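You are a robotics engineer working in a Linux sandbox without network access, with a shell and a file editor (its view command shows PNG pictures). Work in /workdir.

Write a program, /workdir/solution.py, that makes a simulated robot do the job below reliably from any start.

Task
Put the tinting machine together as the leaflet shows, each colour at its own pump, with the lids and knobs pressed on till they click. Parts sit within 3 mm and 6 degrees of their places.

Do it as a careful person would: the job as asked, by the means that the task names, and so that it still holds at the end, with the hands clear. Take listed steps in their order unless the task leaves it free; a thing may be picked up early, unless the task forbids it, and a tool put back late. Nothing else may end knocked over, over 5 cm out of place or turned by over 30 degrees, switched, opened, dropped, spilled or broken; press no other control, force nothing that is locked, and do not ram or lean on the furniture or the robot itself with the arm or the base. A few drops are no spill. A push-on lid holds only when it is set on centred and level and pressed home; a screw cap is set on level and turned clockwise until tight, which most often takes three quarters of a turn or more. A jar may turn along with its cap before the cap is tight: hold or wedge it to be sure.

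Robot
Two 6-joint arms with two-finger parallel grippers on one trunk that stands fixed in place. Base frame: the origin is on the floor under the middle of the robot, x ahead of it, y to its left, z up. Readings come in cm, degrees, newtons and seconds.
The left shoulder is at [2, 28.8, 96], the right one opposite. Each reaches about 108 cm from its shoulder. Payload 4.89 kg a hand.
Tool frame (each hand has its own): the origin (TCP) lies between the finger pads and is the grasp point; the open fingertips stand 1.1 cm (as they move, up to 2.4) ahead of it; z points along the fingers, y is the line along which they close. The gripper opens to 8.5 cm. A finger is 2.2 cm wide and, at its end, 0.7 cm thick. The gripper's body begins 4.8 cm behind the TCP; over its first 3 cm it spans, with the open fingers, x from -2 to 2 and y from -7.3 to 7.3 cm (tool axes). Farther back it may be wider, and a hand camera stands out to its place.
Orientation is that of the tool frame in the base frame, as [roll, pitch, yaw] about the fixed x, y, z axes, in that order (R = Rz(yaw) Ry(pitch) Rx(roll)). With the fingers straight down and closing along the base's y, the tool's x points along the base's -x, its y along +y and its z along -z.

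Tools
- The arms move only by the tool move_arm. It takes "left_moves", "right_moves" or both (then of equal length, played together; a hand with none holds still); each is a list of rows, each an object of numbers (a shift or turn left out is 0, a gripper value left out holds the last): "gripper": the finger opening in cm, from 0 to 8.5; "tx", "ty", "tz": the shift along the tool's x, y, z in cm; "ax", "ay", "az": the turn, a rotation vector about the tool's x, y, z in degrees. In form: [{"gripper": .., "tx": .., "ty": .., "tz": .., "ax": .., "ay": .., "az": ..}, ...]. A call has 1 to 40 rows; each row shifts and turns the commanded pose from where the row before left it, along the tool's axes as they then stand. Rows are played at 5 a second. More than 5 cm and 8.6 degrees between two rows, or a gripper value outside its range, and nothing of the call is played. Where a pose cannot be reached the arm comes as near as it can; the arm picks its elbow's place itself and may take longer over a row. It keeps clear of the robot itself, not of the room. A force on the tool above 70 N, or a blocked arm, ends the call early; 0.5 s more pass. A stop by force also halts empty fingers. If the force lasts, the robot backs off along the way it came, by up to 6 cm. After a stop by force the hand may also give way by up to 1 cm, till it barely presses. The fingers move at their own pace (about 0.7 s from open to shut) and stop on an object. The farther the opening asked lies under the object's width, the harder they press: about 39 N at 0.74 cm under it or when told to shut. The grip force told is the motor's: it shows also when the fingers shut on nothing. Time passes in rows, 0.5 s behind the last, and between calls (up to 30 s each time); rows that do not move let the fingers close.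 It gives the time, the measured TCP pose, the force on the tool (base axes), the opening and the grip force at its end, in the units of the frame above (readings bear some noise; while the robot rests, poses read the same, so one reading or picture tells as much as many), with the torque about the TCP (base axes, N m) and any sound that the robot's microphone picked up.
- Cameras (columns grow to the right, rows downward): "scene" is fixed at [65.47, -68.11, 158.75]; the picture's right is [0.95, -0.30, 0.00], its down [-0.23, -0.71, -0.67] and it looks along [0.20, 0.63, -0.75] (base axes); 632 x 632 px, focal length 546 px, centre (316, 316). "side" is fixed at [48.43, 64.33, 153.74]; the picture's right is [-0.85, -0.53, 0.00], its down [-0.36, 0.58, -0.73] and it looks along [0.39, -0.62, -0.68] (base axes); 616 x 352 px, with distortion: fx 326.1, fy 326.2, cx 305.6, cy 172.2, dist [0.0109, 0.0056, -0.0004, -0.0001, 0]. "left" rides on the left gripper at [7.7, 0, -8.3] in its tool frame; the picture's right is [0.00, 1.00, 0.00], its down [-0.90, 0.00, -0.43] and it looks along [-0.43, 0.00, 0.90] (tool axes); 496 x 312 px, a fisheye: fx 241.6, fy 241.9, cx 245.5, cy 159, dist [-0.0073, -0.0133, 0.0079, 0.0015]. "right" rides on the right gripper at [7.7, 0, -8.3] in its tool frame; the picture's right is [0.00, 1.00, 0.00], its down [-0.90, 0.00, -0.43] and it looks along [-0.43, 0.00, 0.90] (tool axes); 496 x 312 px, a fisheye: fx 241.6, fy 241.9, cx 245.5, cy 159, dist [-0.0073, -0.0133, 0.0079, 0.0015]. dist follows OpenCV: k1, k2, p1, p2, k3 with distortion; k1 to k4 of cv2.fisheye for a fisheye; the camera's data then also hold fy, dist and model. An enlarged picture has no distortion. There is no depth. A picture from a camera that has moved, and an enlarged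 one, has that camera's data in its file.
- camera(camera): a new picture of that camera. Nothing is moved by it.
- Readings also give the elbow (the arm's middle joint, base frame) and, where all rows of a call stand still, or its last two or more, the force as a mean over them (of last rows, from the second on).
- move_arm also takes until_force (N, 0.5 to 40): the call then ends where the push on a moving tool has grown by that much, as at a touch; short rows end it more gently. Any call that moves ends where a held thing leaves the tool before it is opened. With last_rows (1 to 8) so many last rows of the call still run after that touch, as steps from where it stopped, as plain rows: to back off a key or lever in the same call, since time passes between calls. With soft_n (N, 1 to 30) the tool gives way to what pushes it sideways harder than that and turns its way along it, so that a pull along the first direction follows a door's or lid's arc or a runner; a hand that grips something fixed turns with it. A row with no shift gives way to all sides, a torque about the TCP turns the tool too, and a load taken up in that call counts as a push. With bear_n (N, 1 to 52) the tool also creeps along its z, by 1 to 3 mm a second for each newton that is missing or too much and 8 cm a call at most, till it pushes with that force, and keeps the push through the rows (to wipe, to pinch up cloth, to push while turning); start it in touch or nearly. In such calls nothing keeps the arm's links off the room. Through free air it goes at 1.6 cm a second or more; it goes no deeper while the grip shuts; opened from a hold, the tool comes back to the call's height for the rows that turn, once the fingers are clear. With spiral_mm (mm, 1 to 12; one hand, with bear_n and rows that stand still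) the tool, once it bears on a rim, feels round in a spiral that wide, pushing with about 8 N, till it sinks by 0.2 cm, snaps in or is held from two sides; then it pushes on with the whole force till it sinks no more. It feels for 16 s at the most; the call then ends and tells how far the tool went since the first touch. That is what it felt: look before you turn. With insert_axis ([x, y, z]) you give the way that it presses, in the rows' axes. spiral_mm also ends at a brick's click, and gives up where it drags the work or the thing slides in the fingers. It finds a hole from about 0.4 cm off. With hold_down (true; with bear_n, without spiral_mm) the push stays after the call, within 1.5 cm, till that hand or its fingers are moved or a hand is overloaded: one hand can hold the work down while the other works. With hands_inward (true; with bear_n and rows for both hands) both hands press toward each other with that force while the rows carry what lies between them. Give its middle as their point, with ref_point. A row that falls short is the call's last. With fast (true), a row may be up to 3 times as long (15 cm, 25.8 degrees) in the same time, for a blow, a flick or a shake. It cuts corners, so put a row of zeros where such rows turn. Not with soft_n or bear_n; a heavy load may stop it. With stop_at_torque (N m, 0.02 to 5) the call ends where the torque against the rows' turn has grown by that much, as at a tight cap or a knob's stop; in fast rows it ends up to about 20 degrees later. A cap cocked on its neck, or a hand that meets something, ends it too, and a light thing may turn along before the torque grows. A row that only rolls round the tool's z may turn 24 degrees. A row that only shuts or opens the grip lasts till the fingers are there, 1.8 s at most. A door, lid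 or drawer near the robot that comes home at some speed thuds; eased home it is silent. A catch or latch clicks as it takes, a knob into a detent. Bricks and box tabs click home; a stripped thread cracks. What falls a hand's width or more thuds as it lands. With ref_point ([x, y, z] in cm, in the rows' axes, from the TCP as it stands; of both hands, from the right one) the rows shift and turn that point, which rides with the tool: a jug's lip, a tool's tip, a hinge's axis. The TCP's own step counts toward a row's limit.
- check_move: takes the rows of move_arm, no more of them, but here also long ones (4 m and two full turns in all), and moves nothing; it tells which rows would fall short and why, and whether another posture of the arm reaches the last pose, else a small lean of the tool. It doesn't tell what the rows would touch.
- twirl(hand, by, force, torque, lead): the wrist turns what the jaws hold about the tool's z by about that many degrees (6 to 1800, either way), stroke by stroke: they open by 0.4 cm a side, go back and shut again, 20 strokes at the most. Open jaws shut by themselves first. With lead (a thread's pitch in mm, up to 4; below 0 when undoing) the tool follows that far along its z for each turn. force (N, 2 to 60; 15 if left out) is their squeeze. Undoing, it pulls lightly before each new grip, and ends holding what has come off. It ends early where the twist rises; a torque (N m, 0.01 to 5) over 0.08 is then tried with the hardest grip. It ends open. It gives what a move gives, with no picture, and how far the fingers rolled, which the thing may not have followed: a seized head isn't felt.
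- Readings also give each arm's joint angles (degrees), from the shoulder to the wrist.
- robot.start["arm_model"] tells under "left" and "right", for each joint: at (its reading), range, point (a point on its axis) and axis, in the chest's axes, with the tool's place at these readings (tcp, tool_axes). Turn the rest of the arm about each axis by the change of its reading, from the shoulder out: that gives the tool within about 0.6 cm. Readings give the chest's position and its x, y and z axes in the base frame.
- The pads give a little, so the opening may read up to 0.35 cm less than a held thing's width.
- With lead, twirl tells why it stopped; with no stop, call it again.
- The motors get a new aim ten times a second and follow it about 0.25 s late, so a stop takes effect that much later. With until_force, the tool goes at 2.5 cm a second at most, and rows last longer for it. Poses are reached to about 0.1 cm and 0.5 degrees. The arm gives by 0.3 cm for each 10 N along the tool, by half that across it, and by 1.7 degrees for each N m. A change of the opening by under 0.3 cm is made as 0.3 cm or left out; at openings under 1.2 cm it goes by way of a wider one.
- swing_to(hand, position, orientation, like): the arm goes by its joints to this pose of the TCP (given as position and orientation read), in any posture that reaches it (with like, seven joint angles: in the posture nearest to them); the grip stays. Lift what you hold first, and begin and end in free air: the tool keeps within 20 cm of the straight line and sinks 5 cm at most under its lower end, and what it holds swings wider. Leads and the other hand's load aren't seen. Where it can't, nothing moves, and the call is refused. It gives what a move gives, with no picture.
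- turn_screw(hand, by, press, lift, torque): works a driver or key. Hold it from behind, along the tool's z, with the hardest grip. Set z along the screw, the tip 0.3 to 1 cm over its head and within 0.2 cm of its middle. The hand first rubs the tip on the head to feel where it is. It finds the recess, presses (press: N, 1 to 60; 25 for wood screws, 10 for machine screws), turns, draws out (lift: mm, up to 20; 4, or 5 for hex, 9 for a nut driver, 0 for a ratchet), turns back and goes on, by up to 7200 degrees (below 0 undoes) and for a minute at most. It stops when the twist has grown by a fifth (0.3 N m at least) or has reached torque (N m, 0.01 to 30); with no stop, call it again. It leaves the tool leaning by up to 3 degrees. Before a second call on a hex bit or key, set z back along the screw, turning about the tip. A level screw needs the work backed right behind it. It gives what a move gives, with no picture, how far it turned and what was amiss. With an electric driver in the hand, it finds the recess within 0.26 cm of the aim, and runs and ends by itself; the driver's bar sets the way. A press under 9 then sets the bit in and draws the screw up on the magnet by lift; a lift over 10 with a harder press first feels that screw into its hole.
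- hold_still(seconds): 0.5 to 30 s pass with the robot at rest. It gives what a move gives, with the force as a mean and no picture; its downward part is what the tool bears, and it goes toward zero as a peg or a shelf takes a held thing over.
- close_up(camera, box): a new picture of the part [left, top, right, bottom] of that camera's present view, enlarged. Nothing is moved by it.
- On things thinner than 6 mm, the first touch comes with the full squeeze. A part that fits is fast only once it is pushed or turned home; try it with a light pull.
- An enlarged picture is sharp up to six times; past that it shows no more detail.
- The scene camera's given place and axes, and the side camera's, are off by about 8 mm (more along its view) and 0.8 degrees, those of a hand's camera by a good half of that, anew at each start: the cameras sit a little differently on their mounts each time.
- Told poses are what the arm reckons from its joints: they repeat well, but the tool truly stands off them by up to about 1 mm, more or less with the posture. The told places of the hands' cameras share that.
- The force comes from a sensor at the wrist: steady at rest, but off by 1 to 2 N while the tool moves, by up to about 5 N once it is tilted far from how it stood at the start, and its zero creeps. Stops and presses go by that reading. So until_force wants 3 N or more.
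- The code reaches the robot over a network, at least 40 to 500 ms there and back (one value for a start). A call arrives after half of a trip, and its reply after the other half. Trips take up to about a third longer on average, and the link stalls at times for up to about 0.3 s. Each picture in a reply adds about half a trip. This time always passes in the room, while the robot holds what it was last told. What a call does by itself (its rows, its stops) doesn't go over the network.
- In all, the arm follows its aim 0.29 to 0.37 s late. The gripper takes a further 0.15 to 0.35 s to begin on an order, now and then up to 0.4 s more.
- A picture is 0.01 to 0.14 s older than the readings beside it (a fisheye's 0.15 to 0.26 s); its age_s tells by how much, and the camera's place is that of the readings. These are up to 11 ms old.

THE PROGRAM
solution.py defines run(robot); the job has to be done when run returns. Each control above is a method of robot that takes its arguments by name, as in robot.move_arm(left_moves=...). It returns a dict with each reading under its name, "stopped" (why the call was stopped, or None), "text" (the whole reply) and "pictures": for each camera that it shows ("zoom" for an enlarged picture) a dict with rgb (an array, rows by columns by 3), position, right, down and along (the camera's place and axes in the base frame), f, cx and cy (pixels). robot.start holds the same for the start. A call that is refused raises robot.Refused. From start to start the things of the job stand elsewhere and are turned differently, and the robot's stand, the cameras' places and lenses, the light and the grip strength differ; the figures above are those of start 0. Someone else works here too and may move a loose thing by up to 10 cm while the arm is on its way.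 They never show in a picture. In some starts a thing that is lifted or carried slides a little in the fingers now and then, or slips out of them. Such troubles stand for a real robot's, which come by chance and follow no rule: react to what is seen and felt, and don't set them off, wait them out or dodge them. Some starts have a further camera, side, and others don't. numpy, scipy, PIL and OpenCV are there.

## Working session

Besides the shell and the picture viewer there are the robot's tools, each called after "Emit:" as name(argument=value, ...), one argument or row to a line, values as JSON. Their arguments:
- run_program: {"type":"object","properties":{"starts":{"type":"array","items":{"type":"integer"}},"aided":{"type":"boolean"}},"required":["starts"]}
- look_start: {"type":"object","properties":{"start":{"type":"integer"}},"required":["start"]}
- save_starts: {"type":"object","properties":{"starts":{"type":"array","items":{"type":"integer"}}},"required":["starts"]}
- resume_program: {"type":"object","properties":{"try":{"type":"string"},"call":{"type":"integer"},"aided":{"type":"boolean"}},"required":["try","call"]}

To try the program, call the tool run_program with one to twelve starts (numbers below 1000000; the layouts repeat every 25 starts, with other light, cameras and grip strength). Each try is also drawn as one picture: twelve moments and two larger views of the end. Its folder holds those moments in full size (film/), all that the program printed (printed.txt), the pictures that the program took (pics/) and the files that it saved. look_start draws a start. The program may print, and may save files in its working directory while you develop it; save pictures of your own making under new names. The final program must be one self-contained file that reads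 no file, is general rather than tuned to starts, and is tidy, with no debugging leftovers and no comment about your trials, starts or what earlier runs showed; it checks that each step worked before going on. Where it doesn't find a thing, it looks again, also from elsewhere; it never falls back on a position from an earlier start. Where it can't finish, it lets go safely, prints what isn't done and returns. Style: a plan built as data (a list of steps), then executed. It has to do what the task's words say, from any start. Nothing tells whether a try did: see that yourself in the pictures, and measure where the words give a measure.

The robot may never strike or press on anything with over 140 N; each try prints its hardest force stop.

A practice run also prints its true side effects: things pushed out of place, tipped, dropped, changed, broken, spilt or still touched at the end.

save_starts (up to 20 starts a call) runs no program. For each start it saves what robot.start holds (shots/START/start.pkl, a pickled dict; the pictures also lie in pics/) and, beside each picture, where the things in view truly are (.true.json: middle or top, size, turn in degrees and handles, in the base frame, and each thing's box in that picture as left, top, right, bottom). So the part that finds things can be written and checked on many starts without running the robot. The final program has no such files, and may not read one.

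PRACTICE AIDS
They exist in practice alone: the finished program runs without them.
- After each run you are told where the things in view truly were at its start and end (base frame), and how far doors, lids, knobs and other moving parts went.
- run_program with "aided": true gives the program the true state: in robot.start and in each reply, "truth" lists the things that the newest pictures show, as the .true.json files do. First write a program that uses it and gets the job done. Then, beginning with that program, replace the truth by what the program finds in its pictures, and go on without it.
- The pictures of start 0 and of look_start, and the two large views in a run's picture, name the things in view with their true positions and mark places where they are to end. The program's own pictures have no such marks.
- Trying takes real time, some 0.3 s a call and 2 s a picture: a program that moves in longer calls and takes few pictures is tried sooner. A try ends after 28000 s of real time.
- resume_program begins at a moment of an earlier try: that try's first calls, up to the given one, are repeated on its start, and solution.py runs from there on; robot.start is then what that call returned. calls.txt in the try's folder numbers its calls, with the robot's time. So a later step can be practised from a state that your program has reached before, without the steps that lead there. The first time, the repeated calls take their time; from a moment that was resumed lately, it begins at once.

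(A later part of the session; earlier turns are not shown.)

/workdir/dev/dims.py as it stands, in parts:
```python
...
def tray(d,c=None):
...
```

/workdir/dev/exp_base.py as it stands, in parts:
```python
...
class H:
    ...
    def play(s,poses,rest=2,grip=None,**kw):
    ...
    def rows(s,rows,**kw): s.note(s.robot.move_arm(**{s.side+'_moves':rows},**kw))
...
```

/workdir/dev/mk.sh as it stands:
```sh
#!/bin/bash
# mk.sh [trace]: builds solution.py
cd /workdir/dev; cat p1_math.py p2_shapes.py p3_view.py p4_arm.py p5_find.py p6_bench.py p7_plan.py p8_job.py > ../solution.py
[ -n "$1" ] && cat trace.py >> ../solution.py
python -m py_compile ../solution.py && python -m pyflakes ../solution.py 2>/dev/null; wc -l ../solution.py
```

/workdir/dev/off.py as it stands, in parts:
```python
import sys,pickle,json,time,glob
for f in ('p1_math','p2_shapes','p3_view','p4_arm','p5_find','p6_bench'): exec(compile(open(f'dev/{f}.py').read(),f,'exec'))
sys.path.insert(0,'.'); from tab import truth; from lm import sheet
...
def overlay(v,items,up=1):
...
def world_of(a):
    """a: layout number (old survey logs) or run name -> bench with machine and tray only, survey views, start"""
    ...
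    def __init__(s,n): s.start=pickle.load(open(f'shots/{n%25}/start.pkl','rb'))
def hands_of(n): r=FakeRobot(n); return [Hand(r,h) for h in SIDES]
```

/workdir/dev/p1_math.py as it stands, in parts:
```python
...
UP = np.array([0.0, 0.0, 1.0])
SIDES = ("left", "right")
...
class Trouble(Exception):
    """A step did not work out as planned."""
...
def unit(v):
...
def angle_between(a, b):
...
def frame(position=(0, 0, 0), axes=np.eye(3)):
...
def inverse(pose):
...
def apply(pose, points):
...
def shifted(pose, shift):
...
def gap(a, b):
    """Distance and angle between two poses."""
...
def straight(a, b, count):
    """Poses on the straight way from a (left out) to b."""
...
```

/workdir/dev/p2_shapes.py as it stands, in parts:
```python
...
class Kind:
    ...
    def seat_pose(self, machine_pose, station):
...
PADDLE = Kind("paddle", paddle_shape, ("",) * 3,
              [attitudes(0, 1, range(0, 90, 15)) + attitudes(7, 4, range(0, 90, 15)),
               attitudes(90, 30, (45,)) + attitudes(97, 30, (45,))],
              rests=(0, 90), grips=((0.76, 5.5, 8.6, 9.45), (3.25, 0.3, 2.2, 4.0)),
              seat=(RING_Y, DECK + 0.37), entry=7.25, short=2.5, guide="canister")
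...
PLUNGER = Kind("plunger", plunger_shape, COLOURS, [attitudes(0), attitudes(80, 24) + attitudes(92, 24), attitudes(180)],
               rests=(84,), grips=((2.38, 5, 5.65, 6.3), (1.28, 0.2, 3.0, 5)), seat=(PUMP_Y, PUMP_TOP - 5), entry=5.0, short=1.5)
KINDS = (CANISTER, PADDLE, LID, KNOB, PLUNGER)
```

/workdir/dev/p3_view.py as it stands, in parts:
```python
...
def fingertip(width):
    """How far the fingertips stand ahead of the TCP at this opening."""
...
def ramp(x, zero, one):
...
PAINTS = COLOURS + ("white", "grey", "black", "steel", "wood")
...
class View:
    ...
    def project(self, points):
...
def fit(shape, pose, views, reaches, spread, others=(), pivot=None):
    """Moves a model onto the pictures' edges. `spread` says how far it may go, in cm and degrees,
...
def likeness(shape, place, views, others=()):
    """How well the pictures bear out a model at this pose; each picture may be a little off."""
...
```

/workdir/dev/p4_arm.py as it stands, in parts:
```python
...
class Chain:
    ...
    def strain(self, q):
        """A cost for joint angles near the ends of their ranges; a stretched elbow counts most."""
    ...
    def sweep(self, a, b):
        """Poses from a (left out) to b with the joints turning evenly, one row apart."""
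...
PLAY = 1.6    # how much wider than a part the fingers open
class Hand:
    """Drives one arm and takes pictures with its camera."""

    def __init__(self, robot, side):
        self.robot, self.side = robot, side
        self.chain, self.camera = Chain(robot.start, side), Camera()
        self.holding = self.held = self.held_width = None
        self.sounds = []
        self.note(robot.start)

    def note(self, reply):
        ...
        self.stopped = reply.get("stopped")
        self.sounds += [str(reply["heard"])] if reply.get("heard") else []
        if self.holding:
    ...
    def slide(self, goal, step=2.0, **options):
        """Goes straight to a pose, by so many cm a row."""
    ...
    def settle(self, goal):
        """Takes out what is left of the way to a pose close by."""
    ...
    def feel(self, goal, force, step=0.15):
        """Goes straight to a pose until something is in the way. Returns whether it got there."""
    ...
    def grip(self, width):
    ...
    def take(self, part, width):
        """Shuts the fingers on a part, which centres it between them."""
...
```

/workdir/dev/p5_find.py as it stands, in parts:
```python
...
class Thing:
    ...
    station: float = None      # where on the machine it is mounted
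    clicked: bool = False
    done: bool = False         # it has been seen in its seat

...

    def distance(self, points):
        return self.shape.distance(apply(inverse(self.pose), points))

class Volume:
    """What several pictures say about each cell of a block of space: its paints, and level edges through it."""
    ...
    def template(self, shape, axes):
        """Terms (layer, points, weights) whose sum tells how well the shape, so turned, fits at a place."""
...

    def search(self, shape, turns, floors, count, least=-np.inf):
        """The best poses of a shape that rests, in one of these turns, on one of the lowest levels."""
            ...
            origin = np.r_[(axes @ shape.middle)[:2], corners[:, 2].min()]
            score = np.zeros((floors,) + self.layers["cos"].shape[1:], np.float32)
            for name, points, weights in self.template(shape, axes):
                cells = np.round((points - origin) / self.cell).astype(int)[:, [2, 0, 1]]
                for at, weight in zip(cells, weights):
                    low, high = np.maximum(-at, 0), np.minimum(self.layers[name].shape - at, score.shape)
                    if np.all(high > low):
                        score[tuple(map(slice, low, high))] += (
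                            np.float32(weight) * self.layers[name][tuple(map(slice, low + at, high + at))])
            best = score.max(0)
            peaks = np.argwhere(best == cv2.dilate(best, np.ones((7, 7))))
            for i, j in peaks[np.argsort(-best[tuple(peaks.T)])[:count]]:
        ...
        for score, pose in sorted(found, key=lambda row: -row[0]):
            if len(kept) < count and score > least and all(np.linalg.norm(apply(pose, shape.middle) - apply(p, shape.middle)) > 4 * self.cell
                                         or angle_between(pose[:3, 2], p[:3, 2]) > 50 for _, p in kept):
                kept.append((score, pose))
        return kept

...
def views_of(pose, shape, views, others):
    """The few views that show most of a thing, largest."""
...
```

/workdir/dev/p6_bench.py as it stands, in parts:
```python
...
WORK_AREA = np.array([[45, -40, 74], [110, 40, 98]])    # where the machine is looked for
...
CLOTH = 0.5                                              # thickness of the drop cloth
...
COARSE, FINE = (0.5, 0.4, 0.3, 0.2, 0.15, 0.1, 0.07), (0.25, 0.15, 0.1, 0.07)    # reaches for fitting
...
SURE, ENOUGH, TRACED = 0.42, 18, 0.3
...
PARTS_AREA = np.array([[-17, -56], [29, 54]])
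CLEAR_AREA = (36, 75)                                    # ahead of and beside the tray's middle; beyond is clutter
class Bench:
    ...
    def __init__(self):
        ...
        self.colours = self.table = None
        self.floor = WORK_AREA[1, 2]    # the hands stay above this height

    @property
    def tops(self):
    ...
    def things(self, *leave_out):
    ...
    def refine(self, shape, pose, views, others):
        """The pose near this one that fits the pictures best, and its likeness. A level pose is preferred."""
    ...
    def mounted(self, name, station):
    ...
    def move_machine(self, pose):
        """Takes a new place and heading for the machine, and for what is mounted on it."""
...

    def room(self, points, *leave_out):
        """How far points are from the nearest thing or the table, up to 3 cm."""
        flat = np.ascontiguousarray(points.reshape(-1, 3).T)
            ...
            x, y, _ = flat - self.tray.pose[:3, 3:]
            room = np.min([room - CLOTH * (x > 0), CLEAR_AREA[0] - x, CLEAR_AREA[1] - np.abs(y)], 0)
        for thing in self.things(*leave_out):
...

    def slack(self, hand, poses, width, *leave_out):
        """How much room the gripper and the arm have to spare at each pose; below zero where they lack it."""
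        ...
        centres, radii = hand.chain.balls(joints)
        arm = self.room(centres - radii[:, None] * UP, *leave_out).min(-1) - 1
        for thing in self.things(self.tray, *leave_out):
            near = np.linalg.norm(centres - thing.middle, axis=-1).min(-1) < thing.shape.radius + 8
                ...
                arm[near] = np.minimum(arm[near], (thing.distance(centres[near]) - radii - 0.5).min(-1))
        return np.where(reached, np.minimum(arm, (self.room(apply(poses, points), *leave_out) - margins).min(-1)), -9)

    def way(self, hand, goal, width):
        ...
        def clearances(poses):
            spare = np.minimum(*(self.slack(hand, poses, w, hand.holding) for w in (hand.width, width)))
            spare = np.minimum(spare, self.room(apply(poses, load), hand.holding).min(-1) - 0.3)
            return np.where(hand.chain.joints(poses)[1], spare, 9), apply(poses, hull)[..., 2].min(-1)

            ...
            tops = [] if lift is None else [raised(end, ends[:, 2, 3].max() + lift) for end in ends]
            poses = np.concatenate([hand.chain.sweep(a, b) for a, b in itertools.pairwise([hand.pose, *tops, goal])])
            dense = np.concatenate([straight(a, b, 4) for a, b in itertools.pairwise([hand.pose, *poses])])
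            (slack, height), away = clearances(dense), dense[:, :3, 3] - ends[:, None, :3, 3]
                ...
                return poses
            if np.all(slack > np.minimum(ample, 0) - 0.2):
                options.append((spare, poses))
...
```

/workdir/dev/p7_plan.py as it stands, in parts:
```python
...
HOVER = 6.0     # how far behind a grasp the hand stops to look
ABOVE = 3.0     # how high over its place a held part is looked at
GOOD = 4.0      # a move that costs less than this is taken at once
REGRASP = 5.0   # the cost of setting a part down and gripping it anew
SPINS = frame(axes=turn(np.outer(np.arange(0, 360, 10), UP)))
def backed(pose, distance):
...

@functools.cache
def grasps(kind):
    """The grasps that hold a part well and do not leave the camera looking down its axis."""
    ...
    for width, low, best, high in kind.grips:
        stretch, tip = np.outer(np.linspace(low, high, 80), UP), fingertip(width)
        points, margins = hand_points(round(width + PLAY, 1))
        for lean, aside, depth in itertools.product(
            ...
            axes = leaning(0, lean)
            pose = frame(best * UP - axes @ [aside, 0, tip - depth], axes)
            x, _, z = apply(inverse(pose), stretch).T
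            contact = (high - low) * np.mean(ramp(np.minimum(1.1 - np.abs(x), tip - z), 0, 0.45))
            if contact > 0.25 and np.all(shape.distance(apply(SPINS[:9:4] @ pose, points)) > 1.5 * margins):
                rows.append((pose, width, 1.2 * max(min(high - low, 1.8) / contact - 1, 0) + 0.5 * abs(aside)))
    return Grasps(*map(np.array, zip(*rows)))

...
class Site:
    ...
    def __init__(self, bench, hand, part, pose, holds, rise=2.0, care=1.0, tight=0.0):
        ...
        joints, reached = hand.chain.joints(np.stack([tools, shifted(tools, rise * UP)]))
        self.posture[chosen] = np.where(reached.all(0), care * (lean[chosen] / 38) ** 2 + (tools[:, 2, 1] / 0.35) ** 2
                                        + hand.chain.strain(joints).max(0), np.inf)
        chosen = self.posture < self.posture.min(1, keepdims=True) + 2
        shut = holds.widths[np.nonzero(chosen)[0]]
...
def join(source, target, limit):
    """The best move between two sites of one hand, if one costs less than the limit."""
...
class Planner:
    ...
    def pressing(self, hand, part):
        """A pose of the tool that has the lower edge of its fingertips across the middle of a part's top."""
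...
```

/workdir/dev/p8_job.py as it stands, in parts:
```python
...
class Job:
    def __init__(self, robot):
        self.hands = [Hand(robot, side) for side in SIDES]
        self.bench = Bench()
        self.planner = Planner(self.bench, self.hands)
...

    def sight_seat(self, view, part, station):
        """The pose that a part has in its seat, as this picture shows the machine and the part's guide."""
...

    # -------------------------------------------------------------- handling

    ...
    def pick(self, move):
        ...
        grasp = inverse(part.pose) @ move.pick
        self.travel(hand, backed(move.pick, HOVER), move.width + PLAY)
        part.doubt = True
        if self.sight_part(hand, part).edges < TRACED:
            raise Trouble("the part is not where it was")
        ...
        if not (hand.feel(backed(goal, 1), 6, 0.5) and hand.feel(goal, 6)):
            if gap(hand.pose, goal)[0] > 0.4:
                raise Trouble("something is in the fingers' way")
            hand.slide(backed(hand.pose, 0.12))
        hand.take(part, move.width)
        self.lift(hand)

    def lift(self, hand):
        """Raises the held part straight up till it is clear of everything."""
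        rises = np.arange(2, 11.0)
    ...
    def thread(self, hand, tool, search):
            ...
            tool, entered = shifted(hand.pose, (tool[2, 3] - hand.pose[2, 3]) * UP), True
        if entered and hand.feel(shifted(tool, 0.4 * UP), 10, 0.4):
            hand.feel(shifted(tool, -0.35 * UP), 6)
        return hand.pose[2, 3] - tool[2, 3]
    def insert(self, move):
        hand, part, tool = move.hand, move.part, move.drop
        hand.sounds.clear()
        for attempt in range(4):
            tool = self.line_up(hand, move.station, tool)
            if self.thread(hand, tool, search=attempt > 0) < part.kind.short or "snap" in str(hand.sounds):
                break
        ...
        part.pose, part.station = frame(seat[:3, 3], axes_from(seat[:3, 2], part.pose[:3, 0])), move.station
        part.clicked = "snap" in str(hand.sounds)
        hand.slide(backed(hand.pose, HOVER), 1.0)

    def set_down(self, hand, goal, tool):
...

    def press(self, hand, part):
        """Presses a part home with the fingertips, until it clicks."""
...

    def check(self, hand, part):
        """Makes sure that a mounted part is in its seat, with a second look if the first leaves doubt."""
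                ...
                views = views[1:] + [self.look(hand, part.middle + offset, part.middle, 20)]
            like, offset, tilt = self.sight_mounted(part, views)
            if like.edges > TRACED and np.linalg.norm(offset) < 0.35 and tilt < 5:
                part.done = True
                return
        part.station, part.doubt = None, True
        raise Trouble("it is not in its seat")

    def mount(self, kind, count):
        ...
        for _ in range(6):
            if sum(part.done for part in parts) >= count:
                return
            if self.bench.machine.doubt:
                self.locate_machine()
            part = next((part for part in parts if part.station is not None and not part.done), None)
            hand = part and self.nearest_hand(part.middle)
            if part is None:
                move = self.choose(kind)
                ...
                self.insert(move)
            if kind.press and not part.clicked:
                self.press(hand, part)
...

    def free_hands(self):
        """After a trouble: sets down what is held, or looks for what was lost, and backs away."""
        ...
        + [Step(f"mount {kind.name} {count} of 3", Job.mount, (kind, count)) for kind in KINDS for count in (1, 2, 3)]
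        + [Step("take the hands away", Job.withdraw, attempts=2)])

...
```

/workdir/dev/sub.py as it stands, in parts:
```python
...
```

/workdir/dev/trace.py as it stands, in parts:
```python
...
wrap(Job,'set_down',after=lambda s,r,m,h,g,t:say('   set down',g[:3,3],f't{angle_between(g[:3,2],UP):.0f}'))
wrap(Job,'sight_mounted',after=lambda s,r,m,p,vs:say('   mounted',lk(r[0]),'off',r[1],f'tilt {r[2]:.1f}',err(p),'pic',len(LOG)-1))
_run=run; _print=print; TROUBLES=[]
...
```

```bash
cd /workdir; cat > dev/t30.py <<'E'
exec(open('dev/off.py').read())
b,views,s=world_of(sys.argv[1]); m=b.tray.pose[:3,3]
bp=[p for p in b.parts if p.kind is PLUNGER and p.colour=='blue'][0]
T=[x for x in truth(s%25) if 'blue' in x['name'] and 'plunger' in x['name']][0]; print(T)
lo,hi=m[:2]+PARTS_AREA
vol=Volume(views,[*lo,b.table],[*hi,b.table+.9+11.6],0.4,b.things(b.tray))
for turns in PLUNGER.turns:
    for sc,pose in vol.search(bp.shape,turns,3,8):
        c=apply(pose,bp.shape.middle); d=np.linalg.norm(c-T['centre'])
        print(f'{sc:.2f}',c,pose[:3,2],f'd {d:.1f}')
        if d<4:
            near=b.near(c,12,b.tray); si=views_of(pose,bp.shape,views,near)
            p=fit(bp.shape,pose,si,COARSE[:4],(1,1,1,25,25,25),near); l=likeness(bp.shape,p,si[:2],near); print('    ',len(si),l,l.score)
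            p,l=b.refine(bp.shape,p,si,near); print('    ',apply(p,bp.shape.middle),p[:3,2],l,l.score,l.merit)
E
python dev/t30.py 016_start104; python dev/t30.py 4
```

```text
{'name': 'blue plunger', 'centre': [81.0, -8.3, 81.3], 'size': [2.4, 2.4, 6.6], 'yaw': -97.0, 'tilt': 78, 'foot_top_z': [79.0, 83.6]}
0.50 [ 55.85 -12.19  84.12] [0. 0. 1.] d 25.6
0.41 [ 57.45 -49.39  83.32] [0. 0. 1.] d 47.4
0.36 [ 93.85 -35.79  83.32] [0. 0. 1.] d 30.4
0.30 [93.85 30.21 83.32] [0. 0. 1.] d 40.7
0.30 [77.85 29.81 83.32] [0. 0. 1.] d 38.3
0.30 [91.85 15.81 83.32] [0. 0. 1.] d 26.5
0.29 [ 77.85 -45.79  84.12] [0. 0. 1.] d 37.7
0.28 [ 55.05 -52.19  84.12] [0. 0. 1.] d 51.1
0.47 [ 91.85 -62.59  82.11] [ 1.    0.   -0.03] d 55.4
0.47 [ 92.65 -24.59  82.11] [ 0.5  -0.87 -0.03] d 20.0
0.47 [81.05 37.01 81.31] [ 0.    1.   -0.03] d 45.3
0.46 [ 55.05 -43.79  81.71] [-0.   -1.   -0.03] d 44.0
0.45 [ 80.65 -52.59  81.31] [ 0.    1.   -0.03] d 44.3
0.45 [78.65 -4.19 81.31] [-0.   -1.   -0.03] d 4.7
0.43 [ 56.25 -16.59  81.31] [ 0.    1.   -0.03] d 26.1
0.42 [ 55.05 -41.79  81.31] [ 0.    1.   -0.03] d 42.4
0.41 [ 60.65 -38.99  84.12] [ 0.  0. -1.] d 36.9
0.40 [ 64.65 -49.79  83.32] [ 0.  0. -1.] d 44.6
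0.39 [ 59.85 -31.39  84.12] [ 0.  0. -1.] d 31.4
0.38 [ 93.85 -62.59  83.32] [ 0.  0. -1.] d 55.8
0.30 [ 66.65 -43.79  84.12] [ 0.  0. -1.] d 38.4
0.28 [ 93.85 -35.39  83.32] [ 0.  0. -1.] d 30.0
0.28 [93.85 29.41 83.72] [ 0.  0. -1.] d 39.9
0.27 [ 93.85 -56.59  83.32] [ 0.  0. -1.] d 50.0
{'name': 'blue plunger', 'centre': [81.0, -8.3, 81.3], 'size': [2.4, 2.4, 6.6], 'yaw': -97.0, 'tilt': 78, 'foot_top_z': [79.0, 83.6]}
0.44 [ 57.47 -49.44  83.3 ] [0. 0. 1.] d 47.4
0.44 [ 55.87 -12.24  84.1 ] [0. 0. 1.] d 25.6
0.41 [ 91.87 -44.24  84.1 ] [0. 0. 1.] d 37.6
0.40 [ 91.07 -63.04  83.3 ] [0. 0. 1.] d 55.7
0.38 [93.87 43.36 83.3 ] [0. 0. 1.] d 53.3
0.37 [ 64.67 -49.84  83.7 ] [0. 0. 1.] d 44.7
0.36 [70.27 -6.24 84.1 ] [0. 0. 1.] d 11.3
0.34 [ 93.87 -50.24  84.1 ] [0. 0. 1.] d 44.0
0.51 [ 91.87 -48.64  82.09] [ 1.    0.   -0.03] d 41.8
0.50 [ 91.87 -62.24  82.09] [ 0.97 -0.26 -0.03] d 55.0
0.48 [91.87 43.76 81.69] [ 1.    0.   -0.03] d 53.2
0.44 [ 92.67 -24.64  82.09] [ 0.5  -0.87 -0.03] d 20.1
0.44 [82.27 -7.84 81.29] [ 0.97  0.26 -0.03] d 1.4
     4 Likeness(edges=np.float64(0.31725071999584814), paint=np.float64(1.0), evidence=np.float64(17.43311928867191)) 0.31725071999584814
     [81.83 -8.07 81.36] [0.99 0.17 0.01] Likeness(edges=np.float64(0.35774449454589446), paint=np.float64(1.0), evidence=np.float64(48.638851623586326)) 0.35774449454589446 48.638851623586326
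0.43 [78.67 -4.24 81.29] [-0.   -1.   -0.03] d 4.7
0.42 [80.67 36.56 81.69] [ 0.    1.   -0.03] d 44.9
0.41 [80.67 -8.24 81.29] [-0.97 -0.26 -0.03] d 0.3
     4 Likeness(edges=np.float64(0.18054848289148243), paint=np.float64(0.11952286093343938), evidence=np.float64(3.2774218681512313)) 0.0025792640413068923
     [80.51 -8.31 81.43] [-0.98 -0.18 -0.04] Likeness(edges=np.float64(0.1989445814003683), paint=np.float64(0.12495535098524158), evidence=np.float64(12.208884830251758)) 0.003106288811095882 0.19062757114177462
0.43 [ 60.27 -31.44  84.1 ] [ 0.  0. -1.] d 31.2
0.43 [ 64.67 -49.84  83.3 ] [ 0.  0. -1.] d 44.7
0.40 [ 60.67 -39.04  84.1 ] [ 0.  0. -1.] d 37.0
0.32 [ 93.87 -62.64  83.7 ] [ 0.  0. -1.] d 55.9
0.30 [ 91.47 -63.04  83.3 ] [ 0.  0. -1.] d 55.8
0.30 [ 93.87 -44.24  83.3 ] [ 0.  0. -1.] d 38.2
0.29 [93.87 41.36 84.1 ] [ 0.  0. -1.] d 51.4
0.29 [93.87 18.56 83.3 ] [ 0.  0. -1.] d 29.9
```

```bash
cd /workdir; cat > dev/t30.py <<'E'
exec(open('dev/off.py').read())
b,views,s=world_of(sys.argv[1]); m=b.tray.pose[:3,3]
bp=[p for p in b.parts if p.kind is PLUNGER and p.colour=='blue'][0]
T=[x for x in truth(s%25) if 'blue' in x['name'] and 'plunger' in x['name']][0]
lo,hi=m[:2]+PARTS_AREA
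vol=Volume(views,[*lo,b.table],[*hi,b.table+.9+11.6],0.4,b.things(b.tray))
def terms(pose):
    out=[]
    for name,pts,w in vol.template(bp.shape,pose[:3,:3]):
        c=np.round((pts+pose[:3,3]-vol.low)/vol.cell).astype(int)[:,[2,0,1]]; L=vol.layers[name]; ok=np.all((c>=0)&(c<L.shape),1)
        out.append(f'{name} {np.sum(w[ok]*L[tuple(c[ok].T)]):.2f}/{w.sum():.2f}')
    return ' '.join(out)
t0=time.time(); R=vol.search(bp.shape,PLUNGER.turns[1],3,30); print(time.time()-t0)
ims=[]
for k,(sc,pose) in enumerate(R):
    c=apply(pose,bp.shape.middle); d=np.linalg.norm(c-T['centre'])
    t0=time.time(); near=b.near(c,12,b.tray); si=views_of(pose,bp.shape,views,near)
    p=fit(bp.shape,pose,si,COARSE[:4],(1,1,1,25,25,25),near); l=likeness(bp.shape,p,si[:2],near)
    print(k,f'{sc:.2f}',c,f'd {d:.1f}',terms(pose),f'| {l.score:.2f} {time.time()-t0:.2f}s')
    if l.score>.16:
        p,l=b.refine(bp.shape,p,si,near); print('    ',apply(p,bp.shape.middle),p[:3,2],f'{l.score:.2f} {l.merit:.0f}')
        if d<3:
            for v in si:
                q=v.project(c).astype(int); im=overlay(v,[(bp.shape,p)],3); x,y=np.clip(q*3-160,0,np.array(im.shape[1::-1])-320); ims.append(im[y:y+320,x:x+320])
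if ims: cv2.imwrite('/tmp/a.png',np.hstack(ims[:4])[...,::-1])
E
python dev/t30.py 016_start104
```

```text
0.8733804225921631
0 0.47 [ 91.85 -62.59  82.11] d 55.4 white 0.05/0.48 white -0.05/-0.51 blue 0.48/0.48 blue -0.15/-0.45 cos 0.13/-0.61 sin 0.01/0.00 | 0.00 0.03s
1 0.47 [ 92.65 -24.59  82.11] d 20.0 white 0.05/0.48 white -0.05/-0.51 blue 0.48/0.48 blue -0.33/-0.45 cos 0.11/0.30 sin 0.21/0.52 | 0.01 0.04s
2 0.47 [81.05 37.01 81.31] d 45.3 white 0.07/0.48 white -0.10/-0.51 blue 0.39/0.48 blue -0.32/-0.45 cos 0.43/0.61 sin -0.01/0.00 | 0.02 0.03s
3 0.46 [ 55.05 -43.79  81.71] d 44.0 white 0.05/0.48 white -0.05/-0.51 blue 0.05/0.48 blue -0.05/-0.45 cos 0.46/0.61 sin 0.00/-0.00 | 0.00 0.04s
4 0.45 [ 80.65 -52.59  81.31] d 44.3 white 0.06/0.48 white -0.10/-0.51 blue 0.39/0.48 blue -0.30/-0.45 cos 0.40/0.61 sin -0.01/0.00 | 0.01 0.03s
5 0.45 [78.65 -4.19 81.31] d 4.7 white 0.24/0.48 white -0.13/-0.51 blue 0.12/0.48 blue -0.13/-0.45 cos 0.35/0.61 sin 0.00/-0.00 | 0.04 0.08s
6 0.43 [ 56.25 -16.59  81.31] d 26.1 white 0.05/0.48 white -0.05/-0.51 blue 0.05/0.48 blue -0.05/-0.45 cos 0.42/0.61 sin 0.00/0.00 | 0.00 0.08s
7 0.42 [ 55.05 -41.79  81.31] d 42.4 white 0.05/0.48 white -0.05/-0.51 blue 0.05/0.48 blue -0.05/-0.45 cos 0.43/0.61 sin -0.00/0.00 | 0.00 0.03s
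8 0.42 [81.05 37.41 81.31] d 45.7 white 0.06/0.48 white -0.09/-0.51 blue 0.32/0.48 blue -0.25/-0.45 cos 0.39/0.61 sin -0.00/-0.00 | 0.00 0.03s
9 0.42 [56.25 -5.79 81.31] d 24.9 white 0.05/0.48 white -0.05/-0.51 blue 0.05/0.48 blue -0.05/-0.45 cos 0.42/0.61 sin 0.00/0.00 | 0.00 0.08s
10 0.41 [ 91.85 -48.99  81.31] d 42.1 white 0.05/0.48 white -0.06/-0.51 blue 0.46/0.48 blue -0.22/-0.45 cos 0.18/-0.61 sin 0.00/0.00 | 0.00 0.04s
11 0.41 [ 55.05 -37.39  82.11] d 39.0 white 0.05/0.48 white -0.05/-0.51 blue 0.05/0.48 blue -0.05/-0.45 cos 0.41/0.61 sin -0.00/0.00 | 0.00 0.04s
12 0.41 [ 80.65 -60.59  81.31] d 52.3 white 0.05/0.48 white -0.08/-0.51 blue 0.41/0.48 blue -0.19/-0.45 cos 0.22/0.61 sin 0.00/-0.00 | 0.01 0.04s
13 0.41 [56.25 -2.59 81.31] d 25.4 white 0.05/0.48 white -0.05/-0.51 blue 0.05/0.48 blue -0.05/-0.45 cos 0.40/0.61 sin 0.01/-0.00 | 0.00 0.08s
14 0.41 [56.25 -5.39 81.31] d 24.9 white 0.05/0.48 white -0.05/-0.51 blue 0.05/0.48 blue -0.05/-0.45 cos 0.41/0.61 sin 0.00/-0.00 | 0.00 0.08s
15 0.40 [ 91.85 -40.19  82.11] d 33.7 white 0.05/0.48 white -0.05/-0.51 blue 0.48/0.48 blue -0.26/-0.45 cos 0.20/-0.61 sin -0.01/0.00 | 0.00 0.04s
16 0.40 [ 92.25 -45.39  82.11] d 38.8 white 0.06/0.48 white -0.06/-0.51 blue 0.39/0.48 blue -0.23/-0.45 cos 0.10/-0.30 sin 0.15/-0.52 | 0.01 0.03s
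17 0.40 [81.85 -8.19 81.31] d 0.9 white 0.31/0.48 white -0.15/-0.51 blue 0.41/0.48 blue -0.41/-0.45 cos 0.20/-0.52 sin 0.04/-0.30 | 0.45 0.07s
     [81.22 -8.26 81.46] [0.99 0.15 0.06] 0.46 97
18 0.40 [ 92.25 -23.39  82.11] d 18.8 white 0.05/0.48 white -0.05/-0.51 blue 0.47/0.48 blue -0.43/-0.45 cos 0.23/0.52 sin 0.12/0.30 | 0.02 0.04s
19 0.40 [ 93.85 -22.99  81.31] d 19.5 white 0.05/0.48 white -0.05/-0.51 blue 0.47/0.48 blue -0.32/-0.45 cos 0.22/0.61 sin 0.01/0.00 | 0.01 0.04s
20 0.39 [ 56.25 -16.99  81.31] d 26.2 white 0.05/0.48 white -0.06/-0.51 blue 0.05/0.48 blue -0.05/-0.45 cos 0.41/0.61 sin -0.01/-0.00 | 0.00 0.08s
21 0.39 [55.05 36.21 81.31] d 51.5 white 0.13/0.48 white -0.11/-0.51 blue 0.05/0.48 blue -0.05/-0.45 cos 0.35/0.61 sin 0.01/-0.00 | 0.00 0.04s
22 0.39 [78.65 -6.19 81.2 ] d 3.2 white 0.35/0.48 white -0.15/-0.50 blue 0.06/0.48 blue -0.10/-0.45 cos 0.22/0.48 sin 0.01/-0.00 | 0.00 0.08s
23 0.39 [92.65 23.01 81.31] d 33.4 white 0.05/0.48 white -0.06/-0.51 blue 0.41/0.48 blue -0.21/-0.45 cos 0.01/0.00 sin 0.19/-0.61 | 0.01 0.04s
24 0.39 [ 93.85 -20.99  81.31] d 18.1 white 0.05/0.48 white -0.05/-0.51 blue 0.47/0.48 blue -0.28/-0.45 cos 0.19/0.61 sin 0.01/0.00 | 0.00 0.04s
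25 0.38 [ 80.65 -53.39  81.31] d 45.1 white 0.06/0.48 white -0.11/-0.51 blue 0.37/0.48 blue -0.34/-0.45 cos 0.39/0.61 sin 0.01/-0.00 | 0.01 0.03s
26 0.38 [ 93.85 -33.79  81.31] d 28.5 white 0.05/0.48 white -0.05/-0.51 blue 0.48/0.48 blue -0.31/-0.45 cos 0.21/0.61 sin 0.00/-0.00 | 0.02 0.04s
27 0.38 [89.45 43.41 81.71] d 52.4 white 0.07/0.48 white -0.10/-0.51 blue 0.36/0.48 blue -0.15/-0.45 cos -0.01/0.00 sin 0.21/-0.61 | 0.02 0.02s
28 0.38 [ 91.85 -58.19  82.11] d 51.1 white 0.05/0.48 white -0.05/-0.51 blue 0.47/0.48 blue -0.25/-0.45 cos 0.15/-0.61 sin 0.01/0.00 | 0.00 0.02s
29 0.38 [83.05 35.81 81.71] d 44.2 white 0.07/0.48 white -0.06/-0.51 blue 0.39/0.48 blue -0.28/-0.45 cos 0.25/0.61 sin 0.01/-0.00 | 0.02 0.03s
```

```bash
cd /workdir; cat > /tmp/e.py <<'E'
exec(open('dev/sub.py').read())
sub('p5_find','''            score = np.zeros((floors,) + self.layers["cos"].shape[1:], np.float32)
            for name, points, weights in self.template(shape, axes):
                cells = np.round((points - origin) / self.cell).astype(int)[:, [2, 0, 1]]
                for at, weight in zip(cells, weights):
                    low, high = np.maximum(-at, 0), np.minimum(self.layers[name].shape - at, score.shape)
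                    if np.all(high > low):
                        score[tuple(map(slice, low, high))] += (
                            np.float32(weight) * self.layers[name][tuple(map(slice, low + at, high + at))])
            best = score.max(0)
''','''            score, scarcest = 0, 1
            for name, points, weights in self.template(shape, axes):
                term = self.summed(name, points - origin, weights, floors)
                score = score + term
                if name in PAINTS and weights.sum() > 0.2:
                    scarcest = np.minimum(scarcest, term / weights.sum())
            score -= 0.3 * ramp(scarcest, 0.33, 0.15)
            best = score.max(0)
''')
sub('p5_find','''    def search(self''','''    def summed(self, name, points, weights, floors):
        """The weighted sum of a layer over these points, for every shift of them across the lowest levels."""
        layer = self.layers[name]
        total = np.zeros((floors,) + layer.shape[1:], np.float32)
        for at, weight in zip(np.round(points / self.cell).astype(int)[:, [2, 0, 1]], np.float32(weights)):
            low, high = np.maximum(-at, 0), np.minimum(layer.shape - at, total.shape)
            if np.all(high > low):
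                total[tuple(map(slice, low, high))] += weight * layer[tuple(map(slice, low + at, high + at))]
        return total

    def search(self''')
sub('p5_find','''            if len(kept) < count and score > least and all(np.linalg.norm(apply(pose, shape.middle) - apply(p, shape.middle)) > 4 * self.cell
                                         or angle_between(pose[:3, 2], p[:3, 2]) > 50 for _, p in kept):
''','''            if len(kept) < count and score > least and all(
                    np.linalg.norm(apply(pose, shape.middle) - apply(other, shape.middle)) > 4 * self.cell
                    or angle_between(pose[:3, 2], other[:3, 2]) > 50 for _, other in kept):
''')
E
python /tmp/e.py; cat dev/par.sh; time dev/par.sh dev/t8.py 0 1 2 3 4 5 6 7 9 10 12 14 15 18 19 24 016_start104 016_start114 016_start124 016_start103 016_start109 014_start21 014_start8 016_start127
```

```text
#!/bin/bash
# usage: par.sh script args...  (splits the args over two processes)
s=$1; shift; a=(); b=(); i=0
for x in "$@"; do if ((i%2)); then a+=($x); else b+=($x); fi; i=$((i+1)); done
export OMP_NUM_THREADS=1 OPENBLAS_NUM_THREADS=1
python $s "${a[@]}" > /tmp/pa.txt 2>&1 & python $s "${b[@]}" > /tmp/pb.txt 2>&1; wait; cat /tmp/pa.txt /tmp/pb.txt
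1 29s doubts 6 
3 31s doubts 6 
5 29s doubts 5 
7 29s doubts 6 
10 28s doubts 8 
14 29s doubts 9 
18 28s doubts 7 
24 27s doubts 8  knob t0 d0.45 dt1 ? |  knob t0 d0.39 dt3 ?
114 29s doubts 9 
103 27s doubts 6 
21 27s doubts 7 
127 26s doubts 6 
0 30s doubts 8 
2 29s doubts 6 
4 28s doubts 10 red canister t0 d0.40 dt0 ? | blue plunger t78 d0.86 dt11 ?
6 29s doubts 8 blue plunger t0 d0.31 dt1 ?
9 29s doubts 3 
12 29s doubts 6 
15 28s doubts 8 
19 29s doubts 6 
104 27s doubts 9 blue plunger t78 d0.28 dt8 ?
124 26s doubts 6 
109 26s doubts 4 
8 26s doubts 5 
real	5m39.317s
user	11m6.243s
sys	0m4.271s
```

```bash
cd /workdir; cat > /tmp/e.py <<'E'
exec(open('dev/sub.py').read())
# 1: way
sub('p6_bench','''    def room(self, points, *leave_out):
        """How far points are from the nearest thing or the table, up to 3 cm."""''','''    def room(self, points, *leave_out, leeway=0):
        """How far points are from the nearest thing, the table or the clutter beyond the clear area, up to 3 cm."""''')
sub('p6_bench','''            room = np.min([room - CLOTH * (x > 0), CLEAR_AREA[0] - x, CLEAR_AREA[1] - np.abs(y)], 0)''',
'''            room = np.minimum(room - CLOTH * (x > 0), leeway + np.minimum(CLEAR_AREA[0] - x, CLEAR_AREA[1] - np.abs(y)))''')
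sub('p6_bench','def slack(self, hand, poses, width, *leave_out):','def slack(self, hand, poses, width, *leave_out, leeway=0):')
sub('p6_bench','''        arm = self.room(centres - radii[:, None] * UP, *leave_out).min(-1) - 1
''','''        gripper = (self.room(apply(poses, points), *leave_out, leeway=leeway) - margins).min(-1)
        arm = self.room(centres - radii[:, None] * UP, *leave_out, leeway=leeway).min(-1) - 1
''')
sub('p6_bench','np.minimum(arm, (self.room(apply(poses, points), *leave_out) - margins).min(-1)), -9)','np.minimum(arm, gripper), -9)')
sub('p6_bench','''            spare = np.minimum(*(self.slack(hand, poses, w, hand.holding) for w in (hand.width, width)))
            spare = np.minimum(spare, self.room(apply(poses, load), hand.holding).min(-1) - 0.3)
''','''            spare = np.minimum(*(self.slack(hand, poses, w, hand.holding, leeway=3) for w in (hand.width, width)))
            spare = np.minimum(spare, self.room(apply(poses, load), hand.holding, leeway=3).min(-1) - 0.3)
''')
sub('p6_bench','''            poses = np.concatenate([hand.chain.sweep(a, b) for a, b in itertools.pairwise([hand.pose, *tops, goal])])
''','''            legs = [hand.chain.sweep(a, b) for a, b in itertools.pairwise([hand.pose, *tops, goal])]
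            poses = np.concatenate([np.r_[leg, leg[-1:]] for leg in legs])[:-1]    # a pause keeps each corner sharp
''')
sub('p6_bench','if np.all(slack > np.minimum(ample, 0) - 0.2):','if np.all(slack > np.minimum(ample - 0.2, ample / 2)):')
sub('p6_bench','''        self.floor = WORK_AREA[1, 2]    # the hands stay above this height
''','''        self.floor = WORK_AREA[1, 2]    # the hands stay above this height
        self.setbacks = []              # poses of the tool at which a grasp went wrong
''')
# 3: contact, setbacks
sub('p7_plan','''@functools.cache
def grasps(kind):''','''def contact(kind, width, tool):
    """The length of a part's stretch of this width that lies between the pads; `tool` is in the part's frame."""
    _, low, _, high = next(grip for grip in kind.grips if grip[0] == width)
    x, _, z = apply(inverse(tool), np.outer(np.linspace(low, high, 80), UP)).T
    return (high - low) * np.mean(ramp(np.minimum(1.1 - np.abs(x), fingertip(width) - z), 0, 0.45))


@functools.cache
def grasps(kind):''')
sub('p7_plan','''        stretch, tip = np.outer(np.linspace(low, high, 80), UP), fingertip(width)
''','')
sub('p7_plan','''            pose = frame(best * UP - axes @ [aside, 0, tip - depth], axes)
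            x, _, z = apply(inverse(pose), stretch).T
            contact = (high - low) * np.mean(ramp(np.minimum(1.1 - np.abs(x), tip - z), 0, 0.45))
            if contact > 0.25 and np.all(shape.distance(apply(SPINS[:9:4] @ pose, points)) > 1.5 * margins):
                rows.append((pose, width, 1.2 * max(min(high - low, 1.8) / contact - 1, 0) + 0.5 * abs(aside)))
''','''            pose = frame(best * UP - axes @ [aside, 0, fingertip(width) - depth], axes)
            length = contact(kind, width, pose)
            if length > FIRM and np.all(shape.distance(apply(SPINS[:9:4] @ pose, points)) > 1.5 * margins):
                rows.append((pose, width, 1.2 * max(min(high - low, 1.8) / length - 1, 0) + 0.5 * abs(aside)))
''')
sub('p7_plan','''GOOD = 4.0 ''','''FIRM = 0.25     # the least length of contact that holds a part
GOOD = 4.0 ''')
sub('p7_plan','''        self.posture[chosen] = np.where(reached.all(0), care * (lean[chosen] / 38) ** 2 + (tools[:, 2, 1] / 0.35) ** 2
                                        + hand.chain.strain(joints).max(0), np.inf)
''','''        cost = care * (lean[chosen] / 38) ** 2 + (tools[:, 2, 1] / 0.35) ** 2 + hand.chain.strain(joints).max(0)
        for failed in bench.setbacks:
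            same_place = np.linalg.norm((backed(tools, -1.8) - backed(failed, -1.8))[:, :3, 3], axis=1) < 2
            cost += same_place * np.where(np.sum(tools[:, :3, :3] * failed[:3, :3], (1, 2)) > 2.75, 4.5, 1.5)
        self.posture[chosen] = np.where(reached.all(0), cost, np.inf)
''')
sub('p8_job','''        self.travel(hand, backed(move.pick, HOVER), move.width + PLAY)
        part.doubt = True
''','''        self.bench.setbacks.append(move.pick)
        self.travel(hand, backed(move.pick, HOVER), move.width + PLAY)
        part.doubt = True
''')
sub('p8_job','''            if gap(hand.pose, goal)[0] > 0.4:
                raise Trouble("something is in the fingers' way")
            hand.slide(backed(hand.pose, 0.12))
        hand.take(part, move.width)
''','''            hand.slide(backed(hand.pose, 0.12))
            if gap(hand.pose, goal)[0] > 0.5 and contact(part.kind, move.width, inverse(part.pose) @ hand.pose) < 0.6:
                raise Trouble("something is in the fingers' way")
        hand.take(part, move.width)
        self.bench.setbacks.pop()
''')
# 2: press
sub('p4_arm','''    def __init__(self, robot, side):
        self.robot, self.side = robot, side
''','''    def __init__(self, robot, side, sounds):
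        self.robot, self.side, self.sounds = robot, side, sounds
''')
sub('p4_arm','''        self.sounds = []
''','')
sub('p4_arm','''self.sounds += [str(reply["heard"])] if reply.get("heard") else []''','''self.sounds.append(reply.get("heard"))''')
sub('p8_job','''        self.hands = [Hand(robot, side) for side in SIDES]
''','''        self.sounds = []    # what was heard since the last part was taken to its seat
        self.hands = [Hand(robot, side, self.sounds) for side in SIDES]
''')
sub('p8_job','''        if entered and hand.feel(shifted(tool, 0.4 * UP), 10, 0.4):
            hand.feel''','''        if entered and hand.feel(shifted(tool, 0.35 * UP), 10, 0.4) and not hand.holding.kind.press:
            hand.feel''')
sub('p8_job','''        hand.sounds.clear()
        for attempt''','''        self.sounds.clear()
        for attempt''')
sub('p8_job','''< part.kind.short or "snap" in str(hand.sounds):''','''< part.kind.short or self.clicked():''')
sub('p8_job','''        part.clicked = "snap" in str(hand.sounds)
        hand.slide(backed(hand.pose, HOVER), 1.0)
''','''        hand.slide(backed(hand.pose, HOVER), 1.0)
''')
s=open('dev/p8_job.py').read(); a=s.index('    def press(self'); b=s.index('    def check(self')
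s=s[:a]+'''    def clicked(self):
        return "snap" in str(self.sounds)

    def press(self, hand, part):
        """Presses a part home with the fingertips in one stroke, then harder, until it clicks."""
        cost, tool = self.planner.pressing(hand, part)
        if np.isinf(cost):
            raise Trouble("no room to press")
        self.travel(hand, shifted(tool, 2.5 * UP), part.kind.press[1])
        hand.settle(shifted(tool, 1.0 * UP))
        give = unit(-UP - tool[:3, 2] * tool[2, 2])    # the arm gives this way under an upright force
        touch = shifted(tool, 0.15 * UP)
        hand.play(np.r_[straight(hand.pose, touch, 5), straight(touch, shifted(touch, 1.7 * give), 9)], until_force=38)
        if not self.clicked():
            hand.feel(shifted(hand.pose, 2.4 * give), 20)
        if not self.clicked():
            hand.play(np.empty((0, 4, 4)), rest=10, bear_n=50)
        hand.slide(shifted(tool, 3 * UP), 1.0)
        hand.slide(backed(tool, HOVER), 1.0, grip=6)
        if not self.clicked():
            part.station, part.doubt = None, True
            raise Trouble("it does not click")

'''+s[b:]
open('dev/p8_job.py','w').write(s)
sub('p8_job','if kind.press and not part.clicked:','if kind.press and not self.clicked():')
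sub('p5_find','''    clicked: bool = False
''','')
sub('off','Hand(r,h)','Hand(r,h,[])')
E
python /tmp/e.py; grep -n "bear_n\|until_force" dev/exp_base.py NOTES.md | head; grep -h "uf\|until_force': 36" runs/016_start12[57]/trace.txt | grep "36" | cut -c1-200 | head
```

```text
 566.9        move_arm {'until_force': 36} STOP None heard snap F [-3.3, 1.4, 22.8] at [85.59, 5.79, 94.08]
 624.8        move_arm {'until_force': 36} STOP None heard snap F [-3.9, 2.1, 22.8] at [85.14, -2.99, 94.18]
 689.2        move_arm {'until_force': 36} STOP None heard snap F [-4.0, -0.9, 23.9] at [85.55, -11.82, 94.06]
 750.5        move_arm {'until_force': 36} STOP None heard snap F [-2.6, -2.4, 20.7] at [85.05, 6.22, 97.02]
 800.8        move_arm {'until_force': 36} STOP None heard snap F [-0.6, -0.6, 20.5] at [85.19, -2.84, 97.0]
 853.6        move_arm {'until_force': 36} STOP None heard snap F [-1.5, -0.7, 21.9] at [85.52, -11.79, 96.92]
 462.1        move_arm {'until_force': 36} STOP None heard snap F [-2.3, 1.6, 23.5] at [75.93, -8.32, 94.07]
 571.4        move_arm {'until_force': 36} STOP None heard snap F [-4.4, -0.4, 24.8] at [76.44, -16.76, 93.99]
 627.6        move_arm {'until_force': 36} STOP None heard snap F [-3.6, -0.1, 24.5] at [76.48, -16.78, 96.82]
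 676.5        move_arm {'until_force': 36} STOP None heard snap F [-3.2, -0.3, 23.1] at [76.08, -7.64, 96.83]
```

```bash
cd /workdir; cat > /tmp/e.py <<'E'
exec(open('dev/sub.py').read())
s=open('dev/p8_job.py').read(); a=s.index('    def sight_seat(self'); b=s.index('    # -------------------------------------------------------------- handling')
s=s[:a]+'''    def sight_machine(self, views):
        """Corrects the machine's place. Returns its pose as these pictures show it."""
        bench, machine = self.bench, self.bench.machine
        others = bench.near(machine.middle, 15, machine, bench.tray)
        pose = fit(machine.shape, machine.pose, views, COARSE, (0.5, 0.5, 0.1, 0.15, 0.15, 2), others)
        if likeness(machine.shape, pose, views, others).edges < TRACED:
            machine.doubt = True
            raise Trouble("the machine is not where it was")
        bench.move_machine(pose)
        return pose

    def sight_seat(self, view, part, station):
        """The pose that a part has in its seat, as this picture shows the machine and the part's guide."""
        bench, pose = self.bench, self.sight_machine([view])
        seat, guide = part.kind.seat_pose(pose, station), bench.mounted(part.kind.guide, station)
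        if guide:
            place = fit(guide.shape, shifted(guide.pose, UP * (pose[2, 3] - bench.machine.pose[2, 3])), [view], FINE,
                        (0.1, 0.1, 0.03, 0.3, 0.3, 4), bench.near(guide.middle, 15, guide, bench.tray))
            seat[:2, 3] = apply(place, guide.shape.height * UP)[:2]
        return seat

    def seated(self, part, views):
        """Whether pictures show a mounted part in its seat."""
        others = self.bench.near(part.middle, 15, part, self.bench.tray)
        pose = fit(part.shape, part.pose, views, COARSE[1:], (0.12, 0.12, 0.5, 2, 2, 10), others)
        return (likeness(part.shape, pose, views, others).edges > TRACED
                and gap(pose, part.pose)[0] < 0.35 and angle_between(pose[:3, 2], UP) < 5)

'''+s[b:]
open('dev/p8_job.py','w').write(s)
sub('p8_job','''            like, offset, tilt = self.sight_mounted(part, views)
            if like.edges > TRACED and np.linalg.norm(offset) < 0.35 and tilt < 5:
                part.done = True
                return
        part.station, part.doubt = None, True
        raise Trouble("it is not in its seat")
''','''            if self.seated(part, views):
                part.done = True
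                return
        part.unmount()
        raise Trouble(f"a {part.kind.name} is not in its seat")
''')
sub('p8_job','''            part.station, part.doubt = None, True
            raise Trouble("it does not click")''','''            part.unmount()
            raise Trouble("it does not click")''')
sub('p5_find','''    def distance(self, points):
        return self.shape.distance''','''    def unmount(self):
        self.station, self.done, self.doubt = None, False, True

    def distance(self, points):
        return self.shape.distance''')
sub('p8_job','''            if sum(part.done for part in parts) >= count:
                return
            if self.bench.machine.doubt:
                self.locate_machine()
''','''            if self.bench.machine.doubt:
                self.locate_machine()
            if sum(part.done for part in parts) >= count:
                return
''')
sub('p8_job','''    def free_hands(self):''','''    def inspect(self):
        """A last look at the whole machine. What an earlier look found out of its seat is mounted again first."""
        for kind in KINDS:
            self.mount(kind, 3)
        centre = apply(self.bench.machine.pose, 8 * UP)
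        views = [self.look(self.nearest_hand(centre), centre + offset, centre, 34) for offset in AROUND * [1, 1, 1.2]]
        self.sight_machine(views)
        for part in self.bench.parts:
            if part.kind is not PADDLE and not self.seated(part, views):
                self.check(self.nearest_hand(part.middle), part)

    def free_hands(self):''')
sub('p8_job','''        + [Step("take the hands away"''','''        + [Step("inspect the machine", Job.inspect, attempts=4), Step("take the hands away"''')
sub('trace','''wrap(Job,'sight_mounted',after=lambda s,r,m,p,vs:say('   mounted',lk(r[0]),'off',r[1],f'tilt {r[2]:.1f}',err(p),'pic',len(LOG)-1))''',
'''def _seated(s,r,m,p,vs):
    o=s.bench.near(p.middle,15,p,s.bench.tray); pose=fit(p.shape,p.pose,vs,COARSE[1:],(0.12,0.12,0.5,2,2,10),o)
    say('   mounted',nm(p),r,lk(likeness(p.shape,pose,vs,o)),'off',pose[:3,3]-p.pose[:3,3],f'tilt {angle_between(pose[:3,2],UP):.1f}',err(p),'pic',len(LOG)-1)
wrap(Job,'seated',after=_seated)
wrap(Job,'inspect',before=lambda s:say('INSPECT'))''')
E
python /tmp/e.py; dev/mk.sh t; free -m
```

```text
1833 ../solution.py
               total        used        free      shared  buff/cache   available
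Mem:            3987         381        3438          13         400        3605
Swap:              0           0           0
```

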